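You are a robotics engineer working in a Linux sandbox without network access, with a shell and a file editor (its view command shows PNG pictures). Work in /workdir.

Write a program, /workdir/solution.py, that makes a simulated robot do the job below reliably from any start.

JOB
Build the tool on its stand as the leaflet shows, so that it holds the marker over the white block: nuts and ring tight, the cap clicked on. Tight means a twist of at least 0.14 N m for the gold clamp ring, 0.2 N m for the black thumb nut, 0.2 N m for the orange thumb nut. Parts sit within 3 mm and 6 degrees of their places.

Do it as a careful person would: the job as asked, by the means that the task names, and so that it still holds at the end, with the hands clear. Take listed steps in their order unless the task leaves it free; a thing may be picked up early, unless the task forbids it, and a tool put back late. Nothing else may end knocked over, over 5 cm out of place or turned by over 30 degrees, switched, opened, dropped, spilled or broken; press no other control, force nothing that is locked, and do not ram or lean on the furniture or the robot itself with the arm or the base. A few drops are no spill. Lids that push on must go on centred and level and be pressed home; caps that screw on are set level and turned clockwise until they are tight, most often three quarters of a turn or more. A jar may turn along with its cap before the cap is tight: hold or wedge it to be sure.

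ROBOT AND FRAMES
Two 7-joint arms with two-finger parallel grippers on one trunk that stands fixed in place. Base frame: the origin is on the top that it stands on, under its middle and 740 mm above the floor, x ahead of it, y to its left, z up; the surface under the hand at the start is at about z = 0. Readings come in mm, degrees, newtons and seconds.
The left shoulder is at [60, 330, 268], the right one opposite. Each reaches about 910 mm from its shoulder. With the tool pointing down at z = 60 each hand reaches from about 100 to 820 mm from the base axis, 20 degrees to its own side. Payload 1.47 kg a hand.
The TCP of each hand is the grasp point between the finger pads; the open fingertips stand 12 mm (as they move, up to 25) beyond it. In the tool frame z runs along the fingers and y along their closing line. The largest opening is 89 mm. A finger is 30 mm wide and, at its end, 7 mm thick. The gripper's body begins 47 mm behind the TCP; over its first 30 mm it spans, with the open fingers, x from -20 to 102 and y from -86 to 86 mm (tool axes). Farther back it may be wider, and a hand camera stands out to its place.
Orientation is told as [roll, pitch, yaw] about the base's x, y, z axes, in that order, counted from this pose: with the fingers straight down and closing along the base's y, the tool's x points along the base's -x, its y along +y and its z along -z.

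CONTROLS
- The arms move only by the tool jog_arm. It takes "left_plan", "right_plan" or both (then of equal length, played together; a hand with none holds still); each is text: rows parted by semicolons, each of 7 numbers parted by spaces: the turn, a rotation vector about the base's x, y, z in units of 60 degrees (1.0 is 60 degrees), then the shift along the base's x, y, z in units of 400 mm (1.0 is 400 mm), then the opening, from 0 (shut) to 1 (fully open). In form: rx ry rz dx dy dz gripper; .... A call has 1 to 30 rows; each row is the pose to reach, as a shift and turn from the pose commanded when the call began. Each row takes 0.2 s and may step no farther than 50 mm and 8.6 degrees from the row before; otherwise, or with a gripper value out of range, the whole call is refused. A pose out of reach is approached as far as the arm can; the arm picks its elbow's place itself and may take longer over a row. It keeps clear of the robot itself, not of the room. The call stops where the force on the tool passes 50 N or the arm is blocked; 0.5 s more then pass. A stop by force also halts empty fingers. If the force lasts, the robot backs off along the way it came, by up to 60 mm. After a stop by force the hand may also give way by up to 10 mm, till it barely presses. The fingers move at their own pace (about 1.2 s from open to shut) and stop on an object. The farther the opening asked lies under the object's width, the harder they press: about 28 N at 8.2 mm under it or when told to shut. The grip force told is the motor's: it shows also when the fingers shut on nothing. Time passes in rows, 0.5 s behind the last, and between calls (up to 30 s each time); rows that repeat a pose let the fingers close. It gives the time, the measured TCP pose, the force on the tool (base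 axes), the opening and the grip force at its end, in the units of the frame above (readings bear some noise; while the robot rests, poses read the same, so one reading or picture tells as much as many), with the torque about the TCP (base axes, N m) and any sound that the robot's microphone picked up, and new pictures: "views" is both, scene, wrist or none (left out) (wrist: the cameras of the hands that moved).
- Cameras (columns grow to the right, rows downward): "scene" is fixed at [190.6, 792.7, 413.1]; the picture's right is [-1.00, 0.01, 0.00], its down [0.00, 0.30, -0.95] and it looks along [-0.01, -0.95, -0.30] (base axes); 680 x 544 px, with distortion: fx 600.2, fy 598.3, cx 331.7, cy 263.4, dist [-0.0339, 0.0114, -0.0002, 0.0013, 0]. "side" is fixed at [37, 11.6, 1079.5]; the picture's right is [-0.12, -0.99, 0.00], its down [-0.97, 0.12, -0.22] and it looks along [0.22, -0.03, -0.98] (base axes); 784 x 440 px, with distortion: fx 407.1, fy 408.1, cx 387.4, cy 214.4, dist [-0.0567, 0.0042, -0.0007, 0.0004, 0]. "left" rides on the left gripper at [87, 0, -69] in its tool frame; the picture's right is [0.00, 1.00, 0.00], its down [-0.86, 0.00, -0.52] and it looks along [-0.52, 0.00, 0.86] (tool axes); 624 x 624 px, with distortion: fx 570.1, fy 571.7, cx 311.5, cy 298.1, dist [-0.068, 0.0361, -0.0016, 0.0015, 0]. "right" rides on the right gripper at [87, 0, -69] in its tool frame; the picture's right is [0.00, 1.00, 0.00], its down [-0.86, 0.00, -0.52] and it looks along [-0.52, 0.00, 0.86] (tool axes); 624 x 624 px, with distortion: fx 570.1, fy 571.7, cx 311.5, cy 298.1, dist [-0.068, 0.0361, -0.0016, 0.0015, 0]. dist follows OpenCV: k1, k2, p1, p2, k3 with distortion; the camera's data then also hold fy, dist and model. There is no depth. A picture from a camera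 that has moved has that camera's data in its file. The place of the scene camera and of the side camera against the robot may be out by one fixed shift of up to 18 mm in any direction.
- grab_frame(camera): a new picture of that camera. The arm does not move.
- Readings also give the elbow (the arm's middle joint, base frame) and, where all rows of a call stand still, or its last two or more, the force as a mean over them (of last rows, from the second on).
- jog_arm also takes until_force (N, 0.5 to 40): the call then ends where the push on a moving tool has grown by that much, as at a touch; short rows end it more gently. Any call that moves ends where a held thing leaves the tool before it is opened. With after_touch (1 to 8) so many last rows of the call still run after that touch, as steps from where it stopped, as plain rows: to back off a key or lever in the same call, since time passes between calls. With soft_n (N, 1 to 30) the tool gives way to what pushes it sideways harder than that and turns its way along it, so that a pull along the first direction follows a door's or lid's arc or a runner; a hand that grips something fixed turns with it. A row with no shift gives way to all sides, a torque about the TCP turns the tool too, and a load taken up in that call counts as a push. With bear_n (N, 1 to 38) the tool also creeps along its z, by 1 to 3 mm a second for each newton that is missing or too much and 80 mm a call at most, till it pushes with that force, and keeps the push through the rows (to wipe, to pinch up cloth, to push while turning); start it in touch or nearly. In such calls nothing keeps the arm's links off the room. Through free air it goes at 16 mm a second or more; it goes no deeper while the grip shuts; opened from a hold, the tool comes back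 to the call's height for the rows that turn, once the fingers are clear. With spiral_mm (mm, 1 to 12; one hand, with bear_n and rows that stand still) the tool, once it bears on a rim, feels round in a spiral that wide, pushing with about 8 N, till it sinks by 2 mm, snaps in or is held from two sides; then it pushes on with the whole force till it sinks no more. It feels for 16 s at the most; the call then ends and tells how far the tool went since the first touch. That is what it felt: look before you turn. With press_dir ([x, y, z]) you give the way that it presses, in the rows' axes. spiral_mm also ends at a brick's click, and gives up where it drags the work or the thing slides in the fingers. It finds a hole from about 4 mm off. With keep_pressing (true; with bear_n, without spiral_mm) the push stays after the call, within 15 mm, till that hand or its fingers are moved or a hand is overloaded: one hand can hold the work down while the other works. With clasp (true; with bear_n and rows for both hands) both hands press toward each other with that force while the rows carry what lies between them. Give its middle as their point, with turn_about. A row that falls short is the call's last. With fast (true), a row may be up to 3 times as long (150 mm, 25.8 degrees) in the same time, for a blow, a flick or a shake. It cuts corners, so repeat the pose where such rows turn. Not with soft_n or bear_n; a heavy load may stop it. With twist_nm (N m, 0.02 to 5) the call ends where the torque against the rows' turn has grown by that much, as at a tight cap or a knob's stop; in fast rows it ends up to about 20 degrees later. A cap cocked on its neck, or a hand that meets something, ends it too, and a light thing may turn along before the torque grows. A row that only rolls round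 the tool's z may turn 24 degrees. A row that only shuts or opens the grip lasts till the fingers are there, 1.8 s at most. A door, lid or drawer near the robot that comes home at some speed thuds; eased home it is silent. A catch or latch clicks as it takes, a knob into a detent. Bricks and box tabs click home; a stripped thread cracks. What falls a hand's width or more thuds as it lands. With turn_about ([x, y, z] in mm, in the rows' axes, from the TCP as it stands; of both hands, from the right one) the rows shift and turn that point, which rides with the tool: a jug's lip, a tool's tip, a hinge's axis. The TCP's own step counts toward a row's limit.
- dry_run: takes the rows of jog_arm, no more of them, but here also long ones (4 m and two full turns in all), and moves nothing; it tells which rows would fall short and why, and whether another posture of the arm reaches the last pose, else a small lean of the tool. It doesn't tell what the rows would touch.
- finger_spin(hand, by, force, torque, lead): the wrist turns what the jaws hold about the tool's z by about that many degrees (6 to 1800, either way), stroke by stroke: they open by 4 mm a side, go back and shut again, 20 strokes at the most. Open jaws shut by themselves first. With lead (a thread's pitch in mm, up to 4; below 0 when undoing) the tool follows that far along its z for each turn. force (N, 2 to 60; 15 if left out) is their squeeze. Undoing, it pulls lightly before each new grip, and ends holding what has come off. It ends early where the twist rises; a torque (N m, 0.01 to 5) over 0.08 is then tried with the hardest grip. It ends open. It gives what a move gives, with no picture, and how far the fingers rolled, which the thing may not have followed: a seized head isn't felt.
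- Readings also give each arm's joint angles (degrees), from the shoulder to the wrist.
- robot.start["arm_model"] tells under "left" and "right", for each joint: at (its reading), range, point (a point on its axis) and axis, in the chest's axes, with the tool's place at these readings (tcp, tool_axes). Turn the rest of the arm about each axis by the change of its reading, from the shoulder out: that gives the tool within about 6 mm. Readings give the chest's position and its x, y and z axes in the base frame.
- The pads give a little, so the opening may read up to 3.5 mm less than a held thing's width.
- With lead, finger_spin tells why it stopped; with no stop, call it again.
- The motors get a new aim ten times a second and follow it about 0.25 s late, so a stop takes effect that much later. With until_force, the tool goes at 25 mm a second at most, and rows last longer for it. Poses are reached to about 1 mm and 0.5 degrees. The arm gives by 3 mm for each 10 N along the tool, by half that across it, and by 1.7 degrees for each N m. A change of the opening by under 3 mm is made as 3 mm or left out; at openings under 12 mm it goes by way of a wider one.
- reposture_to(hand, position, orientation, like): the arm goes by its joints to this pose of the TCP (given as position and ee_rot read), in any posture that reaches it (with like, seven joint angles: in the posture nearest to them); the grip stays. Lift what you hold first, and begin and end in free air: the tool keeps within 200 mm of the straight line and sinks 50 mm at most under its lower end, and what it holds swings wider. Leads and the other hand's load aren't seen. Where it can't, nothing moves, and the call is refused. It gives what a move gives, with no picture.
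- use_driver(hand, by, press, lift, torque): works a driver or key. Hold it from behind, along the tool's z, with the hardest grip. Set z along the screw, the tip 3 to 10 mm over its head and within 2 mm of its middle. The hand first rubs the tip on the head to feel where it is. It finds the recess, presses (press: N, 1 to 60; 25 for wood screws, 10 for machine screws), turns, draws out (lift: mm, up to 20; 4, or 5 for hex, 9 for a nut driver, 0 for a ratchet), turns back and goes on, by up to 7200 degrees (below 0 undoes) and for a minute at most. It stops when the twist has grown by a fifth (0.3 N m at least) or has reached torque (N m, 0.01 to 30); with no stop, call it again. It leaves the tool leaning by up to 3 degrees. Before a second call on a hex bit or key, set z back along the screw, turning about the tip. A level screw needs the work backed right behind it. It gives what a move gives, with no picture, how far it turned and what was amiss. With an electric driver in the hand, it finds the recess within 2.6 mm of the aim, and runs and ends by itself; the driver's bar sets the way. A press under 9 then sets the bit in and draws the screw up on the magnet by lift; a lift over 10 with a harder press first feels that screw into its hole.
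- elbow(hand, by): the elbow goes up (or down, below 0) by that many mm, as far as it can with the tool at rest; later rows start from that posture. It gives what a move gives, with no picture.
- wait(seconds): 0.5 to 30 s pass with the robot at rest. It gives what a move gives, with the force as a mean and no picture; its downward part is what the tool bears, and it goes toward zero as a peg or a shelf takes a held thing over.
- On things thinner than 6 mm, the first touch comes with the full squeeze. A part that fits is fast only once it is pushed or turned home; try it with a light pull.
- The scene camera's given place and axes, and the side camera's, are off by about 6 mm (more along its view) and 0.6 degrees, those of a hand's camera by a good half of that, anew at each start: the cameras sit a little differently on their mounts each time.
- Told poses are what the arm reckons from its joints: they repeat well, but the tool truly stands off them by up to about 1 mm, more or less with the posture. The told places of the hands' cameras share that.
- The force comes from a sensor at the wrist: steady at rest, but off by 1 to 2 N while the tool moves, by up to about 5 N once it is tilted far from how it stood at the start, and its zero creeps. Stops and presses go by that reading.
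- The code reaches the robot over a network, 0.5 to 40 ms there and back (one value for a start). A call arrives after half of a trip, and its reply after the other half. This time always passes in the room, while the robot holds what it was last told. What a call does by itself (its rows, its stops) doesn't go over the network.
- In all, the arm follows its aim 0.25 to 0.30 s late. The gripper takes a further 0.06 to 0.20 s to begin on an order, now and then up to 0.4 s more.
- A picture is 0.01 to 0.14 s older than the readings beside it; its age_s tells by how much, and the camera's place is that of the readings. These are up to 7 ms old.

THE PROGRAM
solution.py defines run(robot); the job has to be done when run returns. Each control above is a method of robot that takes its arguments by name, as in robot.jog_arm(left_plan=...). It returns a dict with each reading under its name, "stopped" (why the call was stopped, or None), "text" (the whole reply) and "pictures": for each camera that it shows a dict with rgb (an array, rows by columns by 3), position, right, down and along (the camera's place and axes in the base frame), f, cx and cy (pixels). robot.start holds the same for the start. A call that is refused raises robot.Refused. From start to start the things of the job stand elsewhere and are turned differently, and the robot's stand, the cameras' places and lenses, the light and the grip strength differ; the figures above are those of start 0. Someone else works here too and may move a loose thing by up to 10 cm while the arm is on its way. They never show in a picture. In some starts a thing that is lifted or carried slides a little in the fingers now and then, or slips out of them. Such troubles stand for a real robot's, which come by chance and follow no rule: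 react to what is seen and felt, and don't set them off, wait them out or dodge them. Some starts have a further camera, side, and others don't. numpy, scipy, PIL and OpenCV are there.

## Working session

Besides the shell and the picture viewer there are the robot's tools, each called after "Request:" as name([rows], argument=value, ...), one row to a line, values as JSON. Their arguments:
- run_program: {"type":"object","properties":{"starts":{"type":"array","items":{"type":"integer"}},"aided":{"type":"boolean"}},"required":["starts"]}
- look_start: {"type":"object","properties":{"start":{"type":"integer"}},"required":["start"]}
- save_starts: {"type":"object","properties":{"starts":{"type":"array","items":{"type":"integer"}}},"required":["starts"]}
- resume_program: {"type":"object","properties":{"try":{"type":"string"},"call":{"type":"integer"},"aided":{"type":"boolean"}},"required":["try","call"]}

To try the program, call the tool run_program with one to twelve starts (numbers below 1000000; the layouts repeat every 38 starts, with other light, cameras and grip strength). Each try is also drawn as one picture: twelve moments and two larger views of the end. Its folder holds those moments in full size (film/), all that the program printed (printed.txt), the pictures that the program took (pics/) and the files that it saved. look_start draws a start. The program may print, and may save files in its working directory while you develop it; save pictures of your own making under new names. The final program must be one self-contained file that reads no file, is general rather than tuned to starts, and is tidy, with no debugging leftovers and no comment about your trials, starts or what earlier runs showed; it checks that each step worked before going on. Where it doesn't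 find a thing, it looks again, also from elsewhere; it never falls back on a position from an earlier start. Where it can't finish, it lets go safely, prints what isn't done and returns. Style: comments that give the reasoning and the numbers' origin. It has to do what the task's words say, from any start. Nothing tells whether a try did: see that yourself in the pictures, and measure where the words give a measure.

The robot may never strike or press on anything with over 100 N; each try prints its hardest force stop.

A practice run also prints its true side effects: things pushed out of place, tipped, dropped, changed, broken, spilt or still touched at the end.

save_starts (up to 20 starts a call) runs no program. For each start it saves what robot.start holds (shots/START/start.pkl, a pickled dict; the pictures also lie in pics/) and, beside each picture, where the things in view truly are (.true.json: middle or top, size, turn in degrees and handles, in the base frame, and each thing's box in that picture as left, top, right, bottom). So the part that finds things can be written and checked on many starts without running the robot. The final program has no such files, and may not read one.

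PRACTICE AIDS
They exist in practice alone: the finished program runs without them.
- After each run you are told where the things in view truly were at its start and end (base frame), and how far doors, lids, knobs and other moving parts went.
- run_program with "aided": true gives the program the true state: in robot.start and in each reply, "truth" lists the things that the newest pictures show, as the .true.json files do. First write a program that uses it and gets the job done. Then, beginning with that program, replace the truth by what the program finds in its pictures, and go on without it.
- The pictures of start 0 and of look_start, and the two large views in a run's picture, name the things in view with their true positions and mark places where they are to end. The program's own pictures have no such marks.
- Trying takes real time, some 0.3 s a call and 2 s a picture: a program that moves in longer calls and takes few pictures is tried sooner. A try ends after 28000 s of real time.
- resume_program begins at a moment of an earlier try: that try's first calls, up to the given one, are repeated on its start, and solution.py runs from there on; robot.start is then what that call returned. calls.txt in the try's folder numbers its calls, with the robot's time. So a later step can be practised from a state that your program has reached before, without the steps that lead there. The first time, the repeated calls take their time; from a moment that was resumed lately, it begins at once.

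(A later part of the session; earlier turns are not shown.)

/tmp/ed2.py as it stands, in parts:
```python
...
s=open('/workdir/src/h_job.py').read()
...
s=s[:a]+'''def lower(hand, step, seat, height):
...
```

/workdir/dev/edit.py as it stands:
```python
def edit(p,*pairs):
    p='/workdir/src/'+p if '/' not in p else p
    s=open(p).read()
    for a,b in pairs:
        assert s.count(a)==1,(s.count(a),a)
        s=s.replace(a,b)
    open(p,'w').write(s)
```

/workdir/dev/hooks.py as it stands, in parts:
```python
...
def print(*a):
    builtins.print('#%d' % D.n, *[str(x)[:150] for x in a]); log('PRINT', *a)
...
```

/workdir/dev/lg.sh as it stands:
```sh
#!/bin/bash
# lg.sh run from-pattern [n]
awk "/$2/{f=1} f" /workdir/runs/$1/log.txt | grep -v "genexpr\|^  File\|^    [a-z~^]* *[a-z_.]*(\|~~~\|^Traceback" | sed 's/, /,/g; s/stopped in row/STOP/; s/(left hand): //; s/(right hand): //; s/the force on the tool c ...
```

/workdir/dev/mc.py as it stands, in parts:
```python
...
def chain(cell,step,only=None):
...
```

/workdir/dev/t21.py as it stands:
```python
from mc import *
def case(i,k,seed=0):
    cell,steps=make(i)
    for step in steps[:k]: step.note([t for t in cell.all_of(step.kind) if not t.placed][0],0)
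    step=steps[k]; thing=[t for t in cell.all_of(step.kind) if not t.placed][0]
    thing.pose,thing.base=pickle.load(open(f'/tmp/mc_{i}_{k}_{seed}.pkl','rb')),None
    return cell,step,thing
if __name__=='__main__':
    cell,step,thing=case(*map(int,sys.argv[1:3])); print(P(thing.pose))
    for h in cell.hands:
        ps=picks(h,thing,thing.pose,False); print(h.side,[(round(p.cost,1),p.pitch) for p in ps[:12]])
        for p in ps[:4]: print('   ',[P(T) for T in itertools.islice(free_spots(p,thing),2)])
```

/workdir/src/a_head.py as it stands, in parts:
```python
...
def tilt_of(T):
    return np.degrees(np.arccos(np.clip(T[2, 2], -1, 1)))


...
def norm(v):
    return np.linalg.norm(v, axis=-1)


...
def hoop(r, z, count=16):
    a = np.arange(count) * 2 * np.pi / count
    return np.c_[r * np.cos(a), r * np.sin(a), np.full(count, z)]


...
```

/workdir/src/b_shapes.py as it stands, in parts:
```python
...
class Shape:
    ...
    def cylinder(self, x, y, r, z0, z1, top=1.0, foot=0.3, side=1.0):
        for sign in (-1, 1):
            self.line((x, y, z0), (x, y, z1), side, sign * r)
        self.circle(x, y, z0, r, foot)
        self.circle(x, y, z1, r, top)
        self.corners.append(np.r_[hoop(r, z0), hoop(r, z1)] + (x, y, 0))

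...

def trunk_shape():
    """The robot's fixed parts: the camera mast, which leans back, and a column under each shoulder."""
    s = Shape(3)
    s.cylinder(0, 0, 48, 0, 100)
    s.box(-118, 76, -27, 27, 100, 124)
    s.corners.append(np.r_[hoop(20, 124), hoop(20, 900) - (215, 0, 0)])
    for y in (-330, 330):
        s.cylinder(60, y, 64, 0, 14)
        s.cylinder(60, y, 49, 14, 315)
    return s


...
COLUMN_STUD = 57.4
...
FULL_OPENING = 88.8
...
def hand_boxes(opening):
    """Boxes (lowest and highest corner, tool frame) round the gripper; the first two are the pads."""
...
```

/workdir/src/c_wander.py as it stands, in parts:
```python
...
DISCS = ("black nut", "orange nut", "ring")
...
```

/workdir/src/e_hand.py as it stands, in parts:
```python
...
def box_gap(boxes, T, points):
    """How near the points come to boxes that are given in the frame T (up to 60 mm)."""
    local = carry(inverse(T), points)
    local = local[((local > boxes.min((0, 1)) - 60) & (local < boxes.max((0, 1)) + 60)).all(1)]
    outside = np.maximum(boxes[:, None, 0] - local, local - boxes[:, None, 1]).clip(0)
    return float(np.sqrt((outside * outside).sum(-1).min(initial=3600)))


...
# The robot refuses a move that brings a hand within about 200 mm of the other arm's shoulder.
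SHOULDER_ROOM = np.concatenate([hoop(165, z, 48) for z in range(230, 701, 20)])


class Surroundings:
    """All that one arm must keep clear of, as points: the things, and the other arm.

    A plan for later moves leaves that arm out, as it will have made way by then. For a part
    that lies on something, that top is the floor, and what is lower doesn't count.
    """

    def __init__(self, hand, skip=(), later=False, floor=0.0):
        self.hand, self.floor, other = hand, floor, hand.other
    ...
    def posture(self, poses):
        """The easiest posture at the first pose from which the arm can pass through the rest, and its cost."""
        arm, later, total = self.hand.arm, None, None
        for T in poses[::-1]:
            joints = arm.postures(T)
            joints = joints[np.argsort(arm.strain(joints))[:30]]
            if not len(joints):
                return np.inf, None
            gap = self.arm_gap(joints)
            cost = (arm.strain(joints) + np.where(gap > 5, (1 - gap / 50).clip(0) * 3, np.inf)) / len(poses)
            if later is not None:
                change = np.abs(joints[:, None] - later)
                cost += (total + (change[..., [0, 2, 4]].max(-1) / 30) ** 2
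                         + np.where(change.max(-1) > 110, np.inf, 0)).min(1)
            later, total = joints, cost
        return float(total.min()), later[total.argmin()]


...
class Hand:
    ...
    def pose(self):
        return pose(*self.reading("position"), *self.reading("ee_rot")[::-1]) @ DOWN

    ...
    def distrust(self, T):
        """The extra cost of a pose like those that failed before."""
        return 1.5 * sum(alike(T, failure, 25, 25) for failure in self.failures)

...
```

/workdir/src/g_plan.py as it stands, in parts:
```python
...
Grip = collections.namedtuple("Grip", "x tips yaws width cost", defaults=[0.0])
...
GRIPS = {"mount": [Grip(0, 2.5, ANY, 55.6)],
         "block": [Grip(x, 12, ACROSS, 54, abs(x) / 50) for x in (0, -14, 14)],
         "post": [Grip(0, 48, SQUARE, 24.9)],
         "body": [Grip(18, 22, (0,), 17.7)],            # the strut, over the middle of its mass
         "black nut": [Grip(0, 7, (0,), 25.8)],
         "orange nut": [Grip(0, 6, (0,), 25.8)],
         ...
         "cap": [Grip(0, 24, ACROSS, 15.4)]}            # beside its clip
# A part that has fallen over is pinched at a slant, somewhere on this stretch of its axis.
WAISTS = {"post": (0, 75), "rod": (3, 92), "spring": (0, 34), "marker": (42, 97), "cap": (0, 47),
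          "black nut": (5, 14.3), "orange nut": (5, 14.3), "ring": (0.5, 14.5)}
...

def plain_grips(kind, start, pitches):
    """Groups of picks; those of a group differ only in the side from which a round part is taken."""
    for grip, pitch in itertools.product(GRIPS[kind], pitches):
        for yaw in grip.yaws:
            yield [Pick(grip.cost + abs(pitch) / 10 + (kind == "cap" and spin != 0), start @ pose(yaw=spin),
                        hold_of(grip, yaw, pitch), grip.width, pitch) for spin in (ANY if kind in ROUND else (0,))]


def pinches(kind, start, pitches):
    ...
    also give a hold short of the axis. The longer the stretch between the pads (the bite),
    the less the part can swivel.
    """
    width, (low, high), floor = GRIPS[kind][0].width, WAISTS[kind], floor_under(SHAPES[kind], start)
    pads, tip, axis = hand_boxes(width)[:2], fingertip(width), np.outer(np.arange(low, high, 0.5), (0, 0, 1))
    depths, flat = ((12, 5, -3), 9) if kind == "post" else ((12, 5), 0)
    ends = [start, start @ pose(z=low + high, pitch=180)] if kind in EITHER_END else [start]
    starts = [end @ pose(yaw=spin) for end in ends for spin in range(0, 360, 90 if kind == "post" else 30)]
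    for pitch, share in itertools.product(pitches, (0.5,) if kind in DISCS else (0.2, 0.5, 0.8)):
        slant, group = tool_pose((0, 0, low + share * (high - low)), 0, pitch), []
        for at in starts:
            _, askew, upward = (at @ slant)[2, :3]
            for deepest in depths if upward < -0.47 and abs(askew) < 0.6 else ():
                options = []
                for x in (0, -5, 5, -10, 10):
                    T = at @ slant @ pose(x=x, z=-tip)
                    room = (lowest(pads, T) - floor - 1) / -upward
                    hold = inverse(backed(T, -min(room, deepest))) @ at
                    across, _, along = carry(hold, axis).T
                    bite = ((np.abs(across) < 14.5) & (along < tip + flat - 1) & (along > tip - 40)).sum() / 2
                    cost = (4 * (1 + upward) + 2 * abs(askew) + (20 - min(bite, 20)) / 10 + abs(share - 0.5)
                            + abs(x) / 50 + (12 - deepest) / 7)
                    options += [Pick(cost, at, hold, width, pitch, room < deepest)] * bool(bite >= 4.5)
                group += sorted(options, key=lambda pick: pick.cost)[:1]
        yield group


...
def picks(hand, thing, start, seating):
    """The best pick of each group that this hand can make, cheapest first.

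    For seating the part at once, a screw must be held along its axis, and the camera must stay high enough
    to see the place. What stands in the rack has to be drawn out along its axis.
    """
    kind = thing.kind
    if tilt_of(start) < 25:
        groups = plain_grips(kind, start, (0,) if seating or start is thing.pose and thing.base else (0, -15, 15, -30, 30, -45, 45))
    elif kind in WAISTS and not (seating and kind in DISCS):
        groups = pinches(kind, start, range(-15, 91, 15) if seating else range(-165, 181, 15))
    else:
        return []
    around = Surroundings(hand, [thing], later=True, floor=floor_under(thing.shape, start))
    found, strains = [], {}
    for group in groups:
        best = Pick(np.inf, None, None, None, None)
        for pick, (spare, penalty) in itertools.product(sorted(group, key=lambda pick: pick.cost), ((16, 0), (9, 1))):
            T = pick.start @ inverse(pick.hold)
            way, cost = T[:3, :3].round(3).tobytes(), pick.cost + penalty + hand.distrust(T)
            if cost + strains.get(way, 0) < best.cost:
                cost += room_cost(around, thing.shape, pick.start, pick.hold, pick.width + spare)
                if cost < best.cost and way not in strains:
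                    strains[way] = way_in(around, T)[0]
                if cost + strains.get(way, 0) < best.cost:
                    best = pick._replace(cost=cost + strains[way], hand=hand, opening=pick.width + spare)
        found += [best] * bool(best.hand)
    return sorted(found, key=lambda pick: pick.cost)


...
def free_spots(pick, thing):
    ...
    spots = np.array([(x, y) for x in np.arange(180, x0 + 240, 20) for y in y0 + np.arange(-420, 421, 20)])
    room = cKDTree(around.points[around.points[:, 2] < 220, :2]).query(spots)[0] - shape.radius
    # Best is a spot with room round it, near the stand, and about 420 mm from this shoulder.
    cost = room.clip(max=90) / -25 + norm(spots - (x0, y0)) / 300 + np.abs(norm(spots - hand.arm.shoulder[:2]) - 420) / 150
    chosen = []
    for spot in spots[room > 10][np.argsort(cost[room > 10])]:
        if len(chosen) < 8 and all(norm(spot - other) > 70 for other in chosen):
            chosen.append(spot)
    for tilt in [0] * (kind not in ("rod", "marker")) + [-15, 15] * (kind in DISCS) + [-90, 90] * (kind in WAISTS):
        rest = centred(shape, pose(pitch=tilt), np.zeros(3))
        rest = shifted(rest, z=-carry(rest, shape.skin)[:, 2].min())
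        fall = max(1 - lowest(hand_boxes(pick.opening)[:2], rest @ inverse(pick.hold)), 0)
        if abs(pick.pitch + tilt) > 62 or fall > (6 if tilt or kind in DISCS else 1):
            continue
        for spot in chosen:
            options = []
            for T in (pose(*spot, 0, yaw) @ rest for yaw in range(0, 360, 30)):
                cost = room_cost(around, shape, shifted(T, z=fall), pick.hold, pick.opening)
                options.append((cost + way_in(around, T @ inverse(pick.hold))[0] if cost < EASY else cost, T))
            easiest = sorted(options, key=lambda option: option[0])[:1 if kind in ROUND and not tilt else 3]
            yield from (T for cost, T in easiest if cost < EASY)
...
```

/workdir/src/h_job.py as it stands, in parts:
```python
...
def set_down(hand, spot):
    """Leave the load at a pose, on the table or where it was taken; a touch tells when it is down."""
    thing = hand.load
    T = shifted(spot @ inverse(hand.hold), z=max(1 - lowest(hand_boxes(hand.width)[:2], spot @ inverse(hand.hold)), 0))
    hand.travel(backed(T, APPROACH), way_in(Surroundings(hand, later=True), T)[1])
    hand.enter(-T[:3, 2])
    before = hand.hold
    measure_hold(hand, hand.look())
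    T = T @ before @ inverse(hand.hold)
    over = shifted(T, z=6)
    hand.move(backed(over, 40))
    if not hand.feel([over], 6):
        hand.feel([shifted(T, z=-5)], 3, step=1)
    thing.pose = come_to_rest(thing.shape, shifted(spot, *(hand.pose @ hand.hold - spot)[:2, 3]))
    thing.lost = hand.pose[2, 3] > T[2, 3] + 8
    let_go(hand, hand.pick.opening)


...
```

View /workdir/view/a.png

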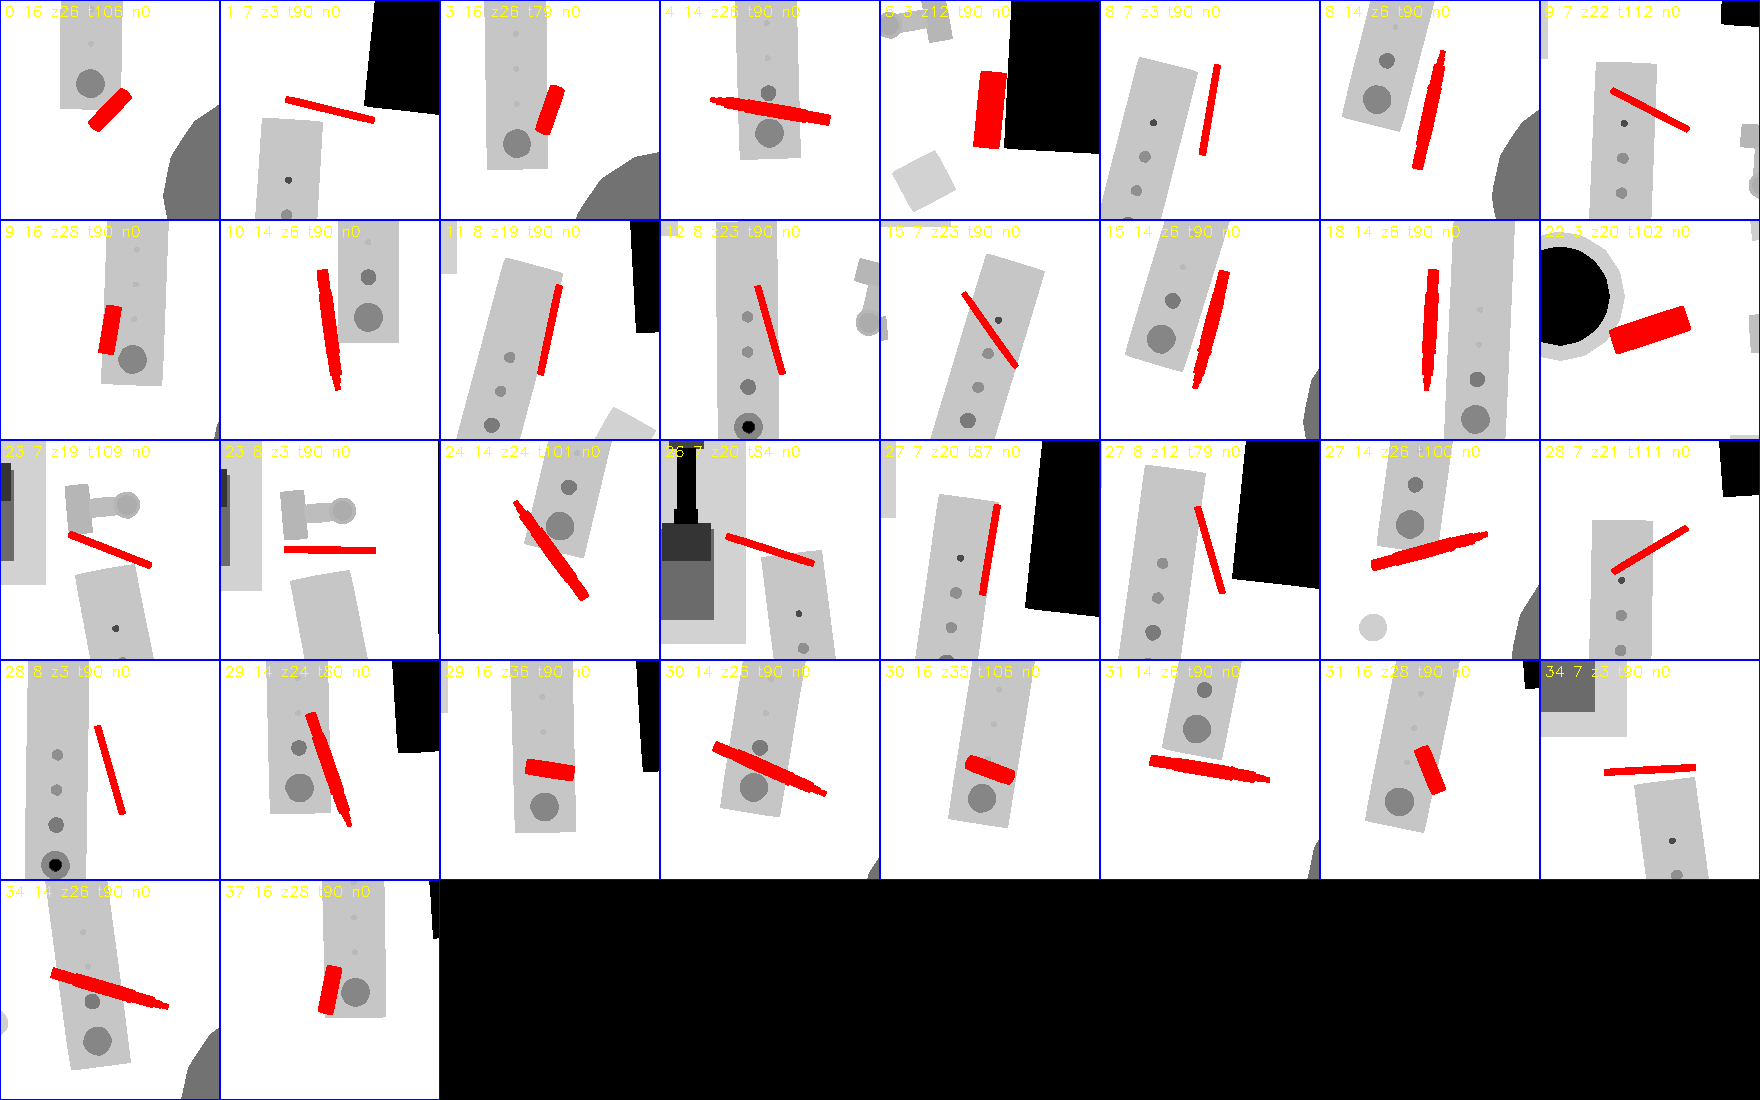

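```bash
cd /workdir; python - <<'E'
import sys; sys.path.insert(0,'dev')
from edit import edit
edit('g_plan.py',
('"marker": (42, 97)','"marker": (15, 121)'),
("""    for pitch, share in itertools.product(pitches, (0.5,) if kind in DISCS else (0.2, 0.5, 0.8)):
""","""    overhang = 8 / (high - low)     # where only an end is free, the pads' sides take its last 7 mm
    for pitch, share in itertools.product(pitches, (0.5,) if kind in DISCS else (-overhang, 0.2, 0.5, 0.8, 1 + overhang)):
"""),
("""                group += sorted(options, key=lambda pick: pick.cost)[:1]
""","""                group += options[:1] + sorted(options[1:], key=lambda pick: pick.cost)[:1]
"""),
("((16, 0), (9, 1))","((16, 0), (9, 1), (5, 3))"),
("[-15, 15] * (kind in DISCS) + [-90, 90] * (kind in WAISTS):","[-15, 15] * (kind in DISCS) + [-90, 90] * (kind in WAISTS):"),
("fall > (6 if tilt or kind in DISCS else 1)","fall > (13 if kind in DISCS else 6 if tilt else 1)"),
)
E
cat > dev/mc2.py <<'E'
"""mc2.py file kinds: replan the failed cases"""
from t21 import *
import re
from multiprocessing import Pool
def one(l):
    g=re.match(r'D (\d+) (\d+) ([a-z ]+) (\[.*\]) (.*)',l); t=time.time()
    cell,step,thing=case(int(g[1]),int(g[2]),int(os.environ.get('SEED',0)))
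    return f'D {g[1]} {g[2]} {g[3]} {g[4]} '+' '.join(chain(cell,step,thing)[0])
todo=[l for l in open(sys.argv[1]) if ('NONE' in l or 'LOOP' in l) and re.match(r'D \d+ \d+ ([a-z ]+) ',l)[1] in sys.argv[2].split(',')][:int(os.environ.get('N',999))]
for r in Pool(2).imap(one,todo): print(r,flush=True)
E
timeout 560 python dev/mc2.py /tmp/mc_d.txt rod,marker,cap,post,spring > /tmp/mc_d2.txt; sed 's/\[.*\]//' /tmp/mc_d2.txt | cut -c3- | tr '\n' ';'
```

```text
0 10 spring  r18.8/-60(51s) r6.6/75(9s);0 11 spring  r6.8/90;0 16 cap  r8.2/90;1 7 rod  NONE(3s);3 16 cap  r14.0/75;4 10 spring  r15.8/75(10s);4 14 marker  l3.3/90;5 3 post  r18.0/60(18s);5 10 spring  NONE(8s);7 11 spring  r15.2/-75(16s) r3.2/90;8 7 rod  l9.0/90;8 14 marker  r4.4/90;9 7 rod  r6.2/60(21s);9 16 cap  r16.4/75;10 11 spring  r7.2/60(9s);10 14 marker  r8.1/90 r2.5/90;11 8 rod  NONE(2s);11 10 spring  r20.1/75(13s);11 11 spring  r22.2/60(13s);12 8 rod  r6.3/90;12 10 spring  r7.4/30(11s);15 7 rod  r7.0/90;15 11 spring  NONE(10s);15 14 marker  NONE(5s);16 11 spring  NONE(9s);17 10 spring  l9.3/90(13s);18 14 marker  NONE(6s);19 10 spring  r10.8/90(11s);21 10 spring  NONE(13s);21 11 spring  r17.3/15(20s);22 3 post  l31.7/-75(27s) r3.5/60;23 7 rod  l9.6/75(28s);23 8 rod  l9.6/90 r3.5/90;24 11 spring  r13.5/-75(19s) r3.6/90;24 14 marker  r4.2/90;26 7 rod  l12.5/75(26s) r5.2/90;26 10 spring  r18.3/75(25s);26 11 spring  NONE(8s);27 7 rod  NONE(8s);27 8 rod  NONE(16s);27 14 marker  r10.8/90(13s) r3.4/90;28 7 rod  l10.5/-105(23s) l3.0/90;28 8 rod  l6.7/90;28 10 spring  NONE(12s);28 11 spring  l6.8/90(9s);29 14 marker  l7.2/75(9s);29 16 cap  l5.4/90;30 14 marker  r5.1/90;30 16 cap  r11.7/90;31 10 spring  NONE(10s);31 14 marker  l7.4/90 l2.2/90;31 16 cap  l15.0/75;34 7 rod  l6.1/90;34 14 marker  l3.7/90;37 11 spring  NONE(12s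);37 16 cap  r8.8/90;
```

```bash
cd /workdir; python - <<'E'
import sys; sys.path.insert(0,'dev')
from edit import edit
edit('g_plan.py',
("""# A part that has fallen over""","""# More ways, which only do for moving a part out of a tight spot.
SPARE_GRIPS = {"block": [Grip(0, 22, (90, 270), 78.8, 2)],                  # by its sloping ends
               "carriage": [Grip(0, 10, (90, 270), 72.8, 1)],
               "body": [Grip(18, 22, (180,), 17.7), Grip(COLUMN_STUD, 73, (90, 270), 13.7, 2)],
               **{kind: [GRIPS[kind][0]._replace(x=x, cost=1) for x in (-8, 8)] for kind in DISCS}}
# A part that has fallen over"""),
("""def plain_grips(kind, start, pitches):""","""def plain_grips(kind, start, grips, pitches):"""),
("itertools.product(GRIPS[kind], pitches)","itertools.product(grips, pitches)"),
("""    if tilt_of(start) < 25:
        groups = plain_grips(kind, start, (0,) if seating or start is thing.pose and thing.base else (0, -15, 15, -30, 30, -45, 45))
""","""    if tilt_of(start) < 25 and (seating or start is thing.pose and thing.base):
        groups = plain_grips(kind, start, GRIPS[kind], [0])
    elif tilt_of(start) < 25:
        groups = plain_grips(kind, start, GRIPS[kind] + SPARE_GRIPS.get(kind, []), range(-45, 46, 15))
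"""),
("            if cost + strains.get(way, 0) < best.cost:\n                cost += room_cost","            if cost + strains.get(way, 0) < best.cost and pick.width + spare < FULL_OPENING:\n                cost += room_cost"),
)
edit('e_hand.py',
("""SHOULDER_ROOM = np.concatenate([hoop(165, z, 48) for z in range(230, 701, 20)])
""","""SHOULDER_ROOM = np.concatenate([hoop(165, z, 48) for z in range(230, 701, 20)])
COLUMN_SKIN = np.concatenate([hoop(60, z, 48) + (*column, 0) for column in COLUMNS for z in range(0, 320, 8)])


def column_cost(T):
    \"\"\"The robot keeps the room of the open gripper about 70 mm, give or take 10, from a column's axis.\"\"\"
    if norm(T[:2, 3] - COLUMNS).min() > 290:
        return 0.0
    gap = box_gap(hand_boxes(FULL_OPENING), T, COLUMN_SKIN)
    return 10 * max(1 - gap / 25, 0) ** 2 if gap > 0 else np.inf
"""),
("""        return float(total.min()), later[total.argmin()]
""","""        return float(total.min()) + max(map(column_cost, poses)), later[total.argmin()]
"""),
("return 1.5 * sum(alike","return 3 * sum(alike"))
edit('b_shapes.py',
("""def trunk_shape():""","""COLUMNS = ((60, -330), (60, 330))


def trunk_shape():"""),
("""    for y in (-330, 330):
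        s.cylinder(60, y, 64, 0, 14)
        s.cylinder(60, y, 49, 14, 315)""","""    for column in COLUMNS:
        s.cylinder(*column, 64, 0, 14)
        s.cylinder(*column, 49, 14, 315)"""))
edit('h_job.py',
("""    thing.lost = hand.pose[2, 3] > T[2, 3] + 8
""","""    thing.lost = (hand.pose @ hand.hold)[2, 3] > spot[2, 3] + 7       # it will fall, and may tumble
"""))
E
(python dev/mc.py n $(seq 0 2 37) > /tmp/mc_n0.txt 2>&1 &  python dev/mc.py n $(seq 1 2 37) > /tmp/mc_n1.txt 2>&1 &) ;  W=200 dev/lg.sh 031_start14 "STEP 16" 120 | grep -v "^    fit <gen" | cut -c1-175 | sed -n '12,75p'
```

```text
    fit take cap sup 0.64 d [ 0.3   0.15 -0.  ] [-0.    0.   -0.01]
    fit take cap sup 0.67 d [-0.02 -0.02  0.01] [-0.14 -0.04  0.01]
  #962 t1623/2220 jog r 6  [396.4,-307.3,184.5] [-0.4,-0.2,102.2] F [-1.0,-0.4,-0.7] M [0.08,-0.18,-0.01] w 15.1 25.3
 > install cap
  #963 t1625/2222 rep r 1  [284.2,-61.1,292.3] [0.4,-0.1,88.5] F [-0.8,-0.5,-0.7] M [0.11,-0.16,-0.01] w 15.1 24.7
  #964 look right
    fit measure_hold cap sup 0.63 d [-0.09  0.15  0.01] [-0.05 -0.33 -0.  ]
    fit measure_work stand sup 0.59 d [ 0.21 -0.22 -0.  ] [-0.   -0.    0.05]
    fit measure_work marker sup 0.30 d [ 0.17 -0.42 -0.  ] [ 0. -0. -0.]
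 > lower cap
  #965 t1626/2224 jog r 2  [285.0,-62.2,262.0] [0.4,-0.1,88.5] F [-0.8,-0.4,-0.9] M [0.08,-0.15,0.0] w 15.1 25.5
  #966 t1628/2227 jog r 15 {'until_force': 6} [286.0,-61.9,252.3] [0.2,-0.1,88.4] F [-0.7,-0.3,0.2] M [0.04,-0.15,-0.01] w 15.1 24.5 STOP 8 force
  #967 look right
    fit measure_hold cap sup 0.61 d [ 0.   -0.03 -0.  ] [ 0.03 -0.12 -0.  ]
  #968 t1646/2274 jog r 2 {'bear_n': 8,'spiral_mm': 2.5} [285.1,-61.3,250.9] [-0.1,-0.7,87.2] F [-0.3,-0.8,7.4] M [0.05,-0.21,0.0] w 15.1 24.3 the right tool went since the fi
  #969 t1647/2276 jog r 2  [283.6,-63.3,252.2] [0.3,-0.1,89.2] F [-0.8,-0.5,-0.4] M [0.1,-0.14,-0.01] w 15.1 24.7
  #970 t1648/2280 jog r 12 {'until_force': 6} [285.7,-61.5,251.5] [0.3,-0.1,88.2] F [-1.2,-0.4,0.8] M [0.04,-0.18,0.0] w 15.1 24.8 STOP 5 force
  #971 look right
    fit measure_hold cap sup 0.44 d [-0.03  0.33  0.  ] [-0.07 -0.13  0.  ]
  #972 t1666/2331 jog r 2 {'bear_n': 8,'spiral_mm': 2.5} [284.6,-61.6,250.9] [-0.2,-0.6,87.3] F [0.1,-0.4,7.2] M [0.04,-0.16,0.0] w 15.1 24.2 the right tool went since the fir
  #973 t1666/2335 jog r 2  [283.0,-63.0,252.3] [0.9,0.0,89.3] F [-0.9,-0.3,-0.8] M [0.07,-0.18,0.0] w 15.1 23.9
  #974 t1668/2339 jog r 12 {'until_force': 6} [286.4,-62.0,251.8] [-0.1,-0.2,88.3] F [-1.1,-0.3,0.3] M [0.04,-0.16,0.0] w 15.1 25.2 STOP 5 force
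  #975 look right
    fit measure_hold cap sup 0.56 d [-0.07  0.32  0.01] [-0.1   0.01  0.  ]
  #976 t1685/2391 jog r 2 {'bear_n': 8,'spiral_mm': 2.5} [284.6,-61.5,250.7] [-0.6,-0.3,87.4] F [0.0,-0.4,7.5] M [0.05,-0.18,0.0] w 15.1 24.9 the right tool went since the fir
  #977 t1686/2394 jog r 2  [284.7,-64.3,253.0] [0.5,-0.1,88.9] F [-0.9,-0.4,-0.8] M [0.1,-0.16,0.0] w 15.1 24.3
  #978 t1688/2398 jog r 12 {'until_force': 6} [286.3,-61.2,252.6] [0.4,-0.2,88.4] F [-1.2,-0.8,0.7] M [0.1,-0.19,0.0] w 15.1 24.2 STOP 5 force
  #979 look right
    fit measure_hold cap sup 0.47 d [ 0.08 -0.08  0.  ] [ 0.08  0.32 -0.01]
  #980 t1705/2456 jog r 2 {'bear_n': 8,'spiral_mm': 2.5} [285.3,-58.7,251.1] [0.1,-0.6,88.1] F [-0.5,-2.2,8.3] M [-0.08,-0.15,0.0] w 15.1 24.6 the right tool went since the fi
  #981 t1706/2459 jog r 2  [284.4,-62.4,253.2] [0.1,-0.1,88.6] F [-1.0,-0.2,-0.9] M [0.06,-0.18,-0.01] w 15.1 24.4
  #982 t1708/2463 jog r 13 {'until_force': 6} [285.3,-62.2,252.4] [0.0,-0.1,88.6] F [-1.0,-0.3,0.7] M [0.03,-0.17,0.0] w 15.1 24.8 STOP 6 force
  #983 look right
    fit measure_hold cap sup 0.52 d [ 0.12 -0.16  0.  ] [ 0.06  0.47 -0.01]
  #984 t1725/2518 jog r 2 {'bear_n': 8,'spiral_mm': 2.5} [284.4,-64.8,250.9] [0.0,-0.4,89.3] F [0.0,1.0,6.6] M [0.15,-0.26,0.01] w 15.1 25.1 the right tool went since the firs
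PRINT the cap does not go in
 > recover
  #985 t1726/2520 jog r 3  [283.4,-66.8,289.8] [0.5,-0.3,88.7] F [-0.9,-0.2,-0.6] M [0.05,-0.15,0.0] w 15.1 25.1
 > set_down
  #986 t1728/2523 rep r 1  [395.9,-308.1,183.5] [-0.6,-0.2,102.2] F [-1.0,-0.1,-1.0] M [0.04,-0.18,0.0] w 15.1 24.7
  #987 look right
    fit measure_hold cap sup 0.65 d [0.03 0.05 0.  ] [-0.08  0.31  0.01]
  #988 t1729/2525 jog r 3  [397.1,-308.2,114.0] [-0.7,-0.8,102.2] F [-1.3,-0.2,-0.9] M [0.06,-0.23,0.0] w 15.1 24.8
  #989 t1732/2528 jog r 11 {'until_force': 6} [397.0,-307.4,74.8] [-0.6,-0.8,102.2] F [-0.9,-0.4,-0.6] M [0.08,-0.17,0.0] w 15.1 25.0
  #990 t1734/2531 jog r 11 {'until_force': 3} [397.0,-307.3,68.8] [-0.6,-0.8,102.2] F [-1.0,-0.6,-0.3] M [0.1,-0.15,0.0] w 15.1 25.4 STOP 9 force
  #991 t1736/2532 jog r 2  [397.0,-307.3,68.7] [-0.6,-0.8,102.2] F [-0.8,-0.6,-1.0] M [0.12,-0.14,0.0] w 31.3 0.0
  #992 t1737/2533 jog r 6  [395.7,-308.6,183.0] [-0.7,-0.8,102.2] F [-1.0,-0.3,-0.8] M [0.07,-0.18,-0.01] w 31.3 0.1
  PLAN cap cost 0.8 (0.3s) right pick 0.2 pitch 0 graze False open 31 thing [397.3 -306.6 20.0 y-77.9 t0.6] spot None
  #993 t1742/2537 rep r 1  [395.6,-306.8,183.8] [0.5,0.2,-78.0] F [-1.1,-0.6,-0.9] M [0.11,-0.18,0.0] w 31.3 0.1
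  #994 look right
    fit relocate rack sup 0.96 d [-0.83  0.46 -0.  ] [0.   0.   0.08]
    fit relocate cap sup 0.72 d [ 0.26 -0.16  0.  ] [-0.44  0.89 -0.01]
  #995 t1743/2539 jog r 4  [396.9,-305.8,97.9] [-0.5,-0.2,-77.9] F [-0.9,-0.2,-0.8] M [0.05,-0.18,0.0] w 31.3 0.1
  #996 t1745/2541 jog r 8 {'until_force': 8} [396.8,-305.8,68.7] [-0.5,-0.2,-77.9] F [-1.1,-0.2,-0.8] M [0.05,-0.2,0.0] w 31.3 0.0
  #997 t1747/2542 jog r 2  [396.9,-305.8,68.7] [-0.5,-0.2,-77.9] F [-1.1,-0.1,-0.7] M [0.03,-0.19,0.0] w 15.1 25.3
  #998 look right
    fit take cap sup 0.63 d [-0.25 -0.02  0.  ] [-0.  0. -0.]
    fit take cap sup 0.63 d [-0.03 -0.   -0.  ] [ 0.18 -0.02 -0.  ]
  #999 t1749/2546 jog r 6  [395.7,-306.3,184.3] [-0.5,-0.2,-77.9] F [-0.9,-0.1,-1.0] M [0.04,-0.17,0.0] w 15.1 24.7
 > install cap
  #1000 t1751/2548 rep r 1  [285.0,-61.5,291.8] [-0.2,0.2,-91.9] F [-0.8,-0.4,-0.8] M [0.08,-0.15,-0.01] w 15.1 24.7
  #1001 look right
    fit measure_hold cap sup 0.69 d [0.   0.11 0.  ] [ 0.01 -0.05  0.  ]
    fit measure_work stand sup 0.59 d [-0.28  0.25 -0.  ] [ 0.    0.   -0.03]
```

```bash
cd /workdir; ls; wc -l src/*; cat /tmp/mc_n0.txt /tmp/mc_n1.txt | tail -80; ps aux | grep python | head
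```

```text
dev
pics
runs
shots
solution.py
src
src_v1
start0
view
   131 src/a_head.py
   357 src/b_shapes.py
   356 src/c_vision.py
   168 src/c_wander.py
   106 src/d_arm.py
   384 src/e_hand.py
   221 src/f_survey.py
   137 src/f_tfind.py
   225 src/g_plan.py
   364 src/h_job.py
   134 src/i_run.py
  2583 total
N 0 mou r8.7 | blo r2.8 | pos l0.1 | pos l9.2 | bod l1.2 | bla l0.6,Tl0.6:180 | bla l1.5,Tl1.2:45,U0.0 | rod l0.5,P0.5 | rod r0.8,P0.5 | car r2.4 | spr r1.0 | spr r1.2 | pla r1.1 | ora l0.7,Tr0.7:180 | mar r0.6,P0.0 | rin r9.7,Tl0.8:60 | cap r0.8,P0.0
N 1 mou r1.0 | blo r8.0/-30,r0.0 | pos l0.9 | pos l6.9/-15,l0.1 | bod l0.0 | bla l0.6,Tl0.6:180 | bla r1.8,Tl1.2:45,U0.0 | rod l0.5,P0.5 | rod l0.8,P0.5 | car l2.2 | spr l1.0 | spr l1.2 | pla r3.1 | ora l1.5,Tl0.7:180 | mar r0.6,P0.0 | rin r2.4,Tr0.8:60 | cap l0.8,P0.0
N 3 mou l1.0 | blo r10.4 | pos l3.0 | pos l11.2/-30,r4.2 | bod l0.0 | bla l0.6,Tr0.6:180 | bla r1.4,Tl1.2:45,U0.0 | rod r0.5,P0.5 | rod r0.8,P0.5 | car r0.7 | spr l1.0 | spr r1.2 | pla r5.5 | ora l0.7,Tr0.7:180 | mar r0.6,P0.0 | rin r1.8,Tr0.8:60 | cap r0.8,P0.0
agent     8439  0.0  0.0   4320  2656 ?        S    13:51   0:00 grep python
```

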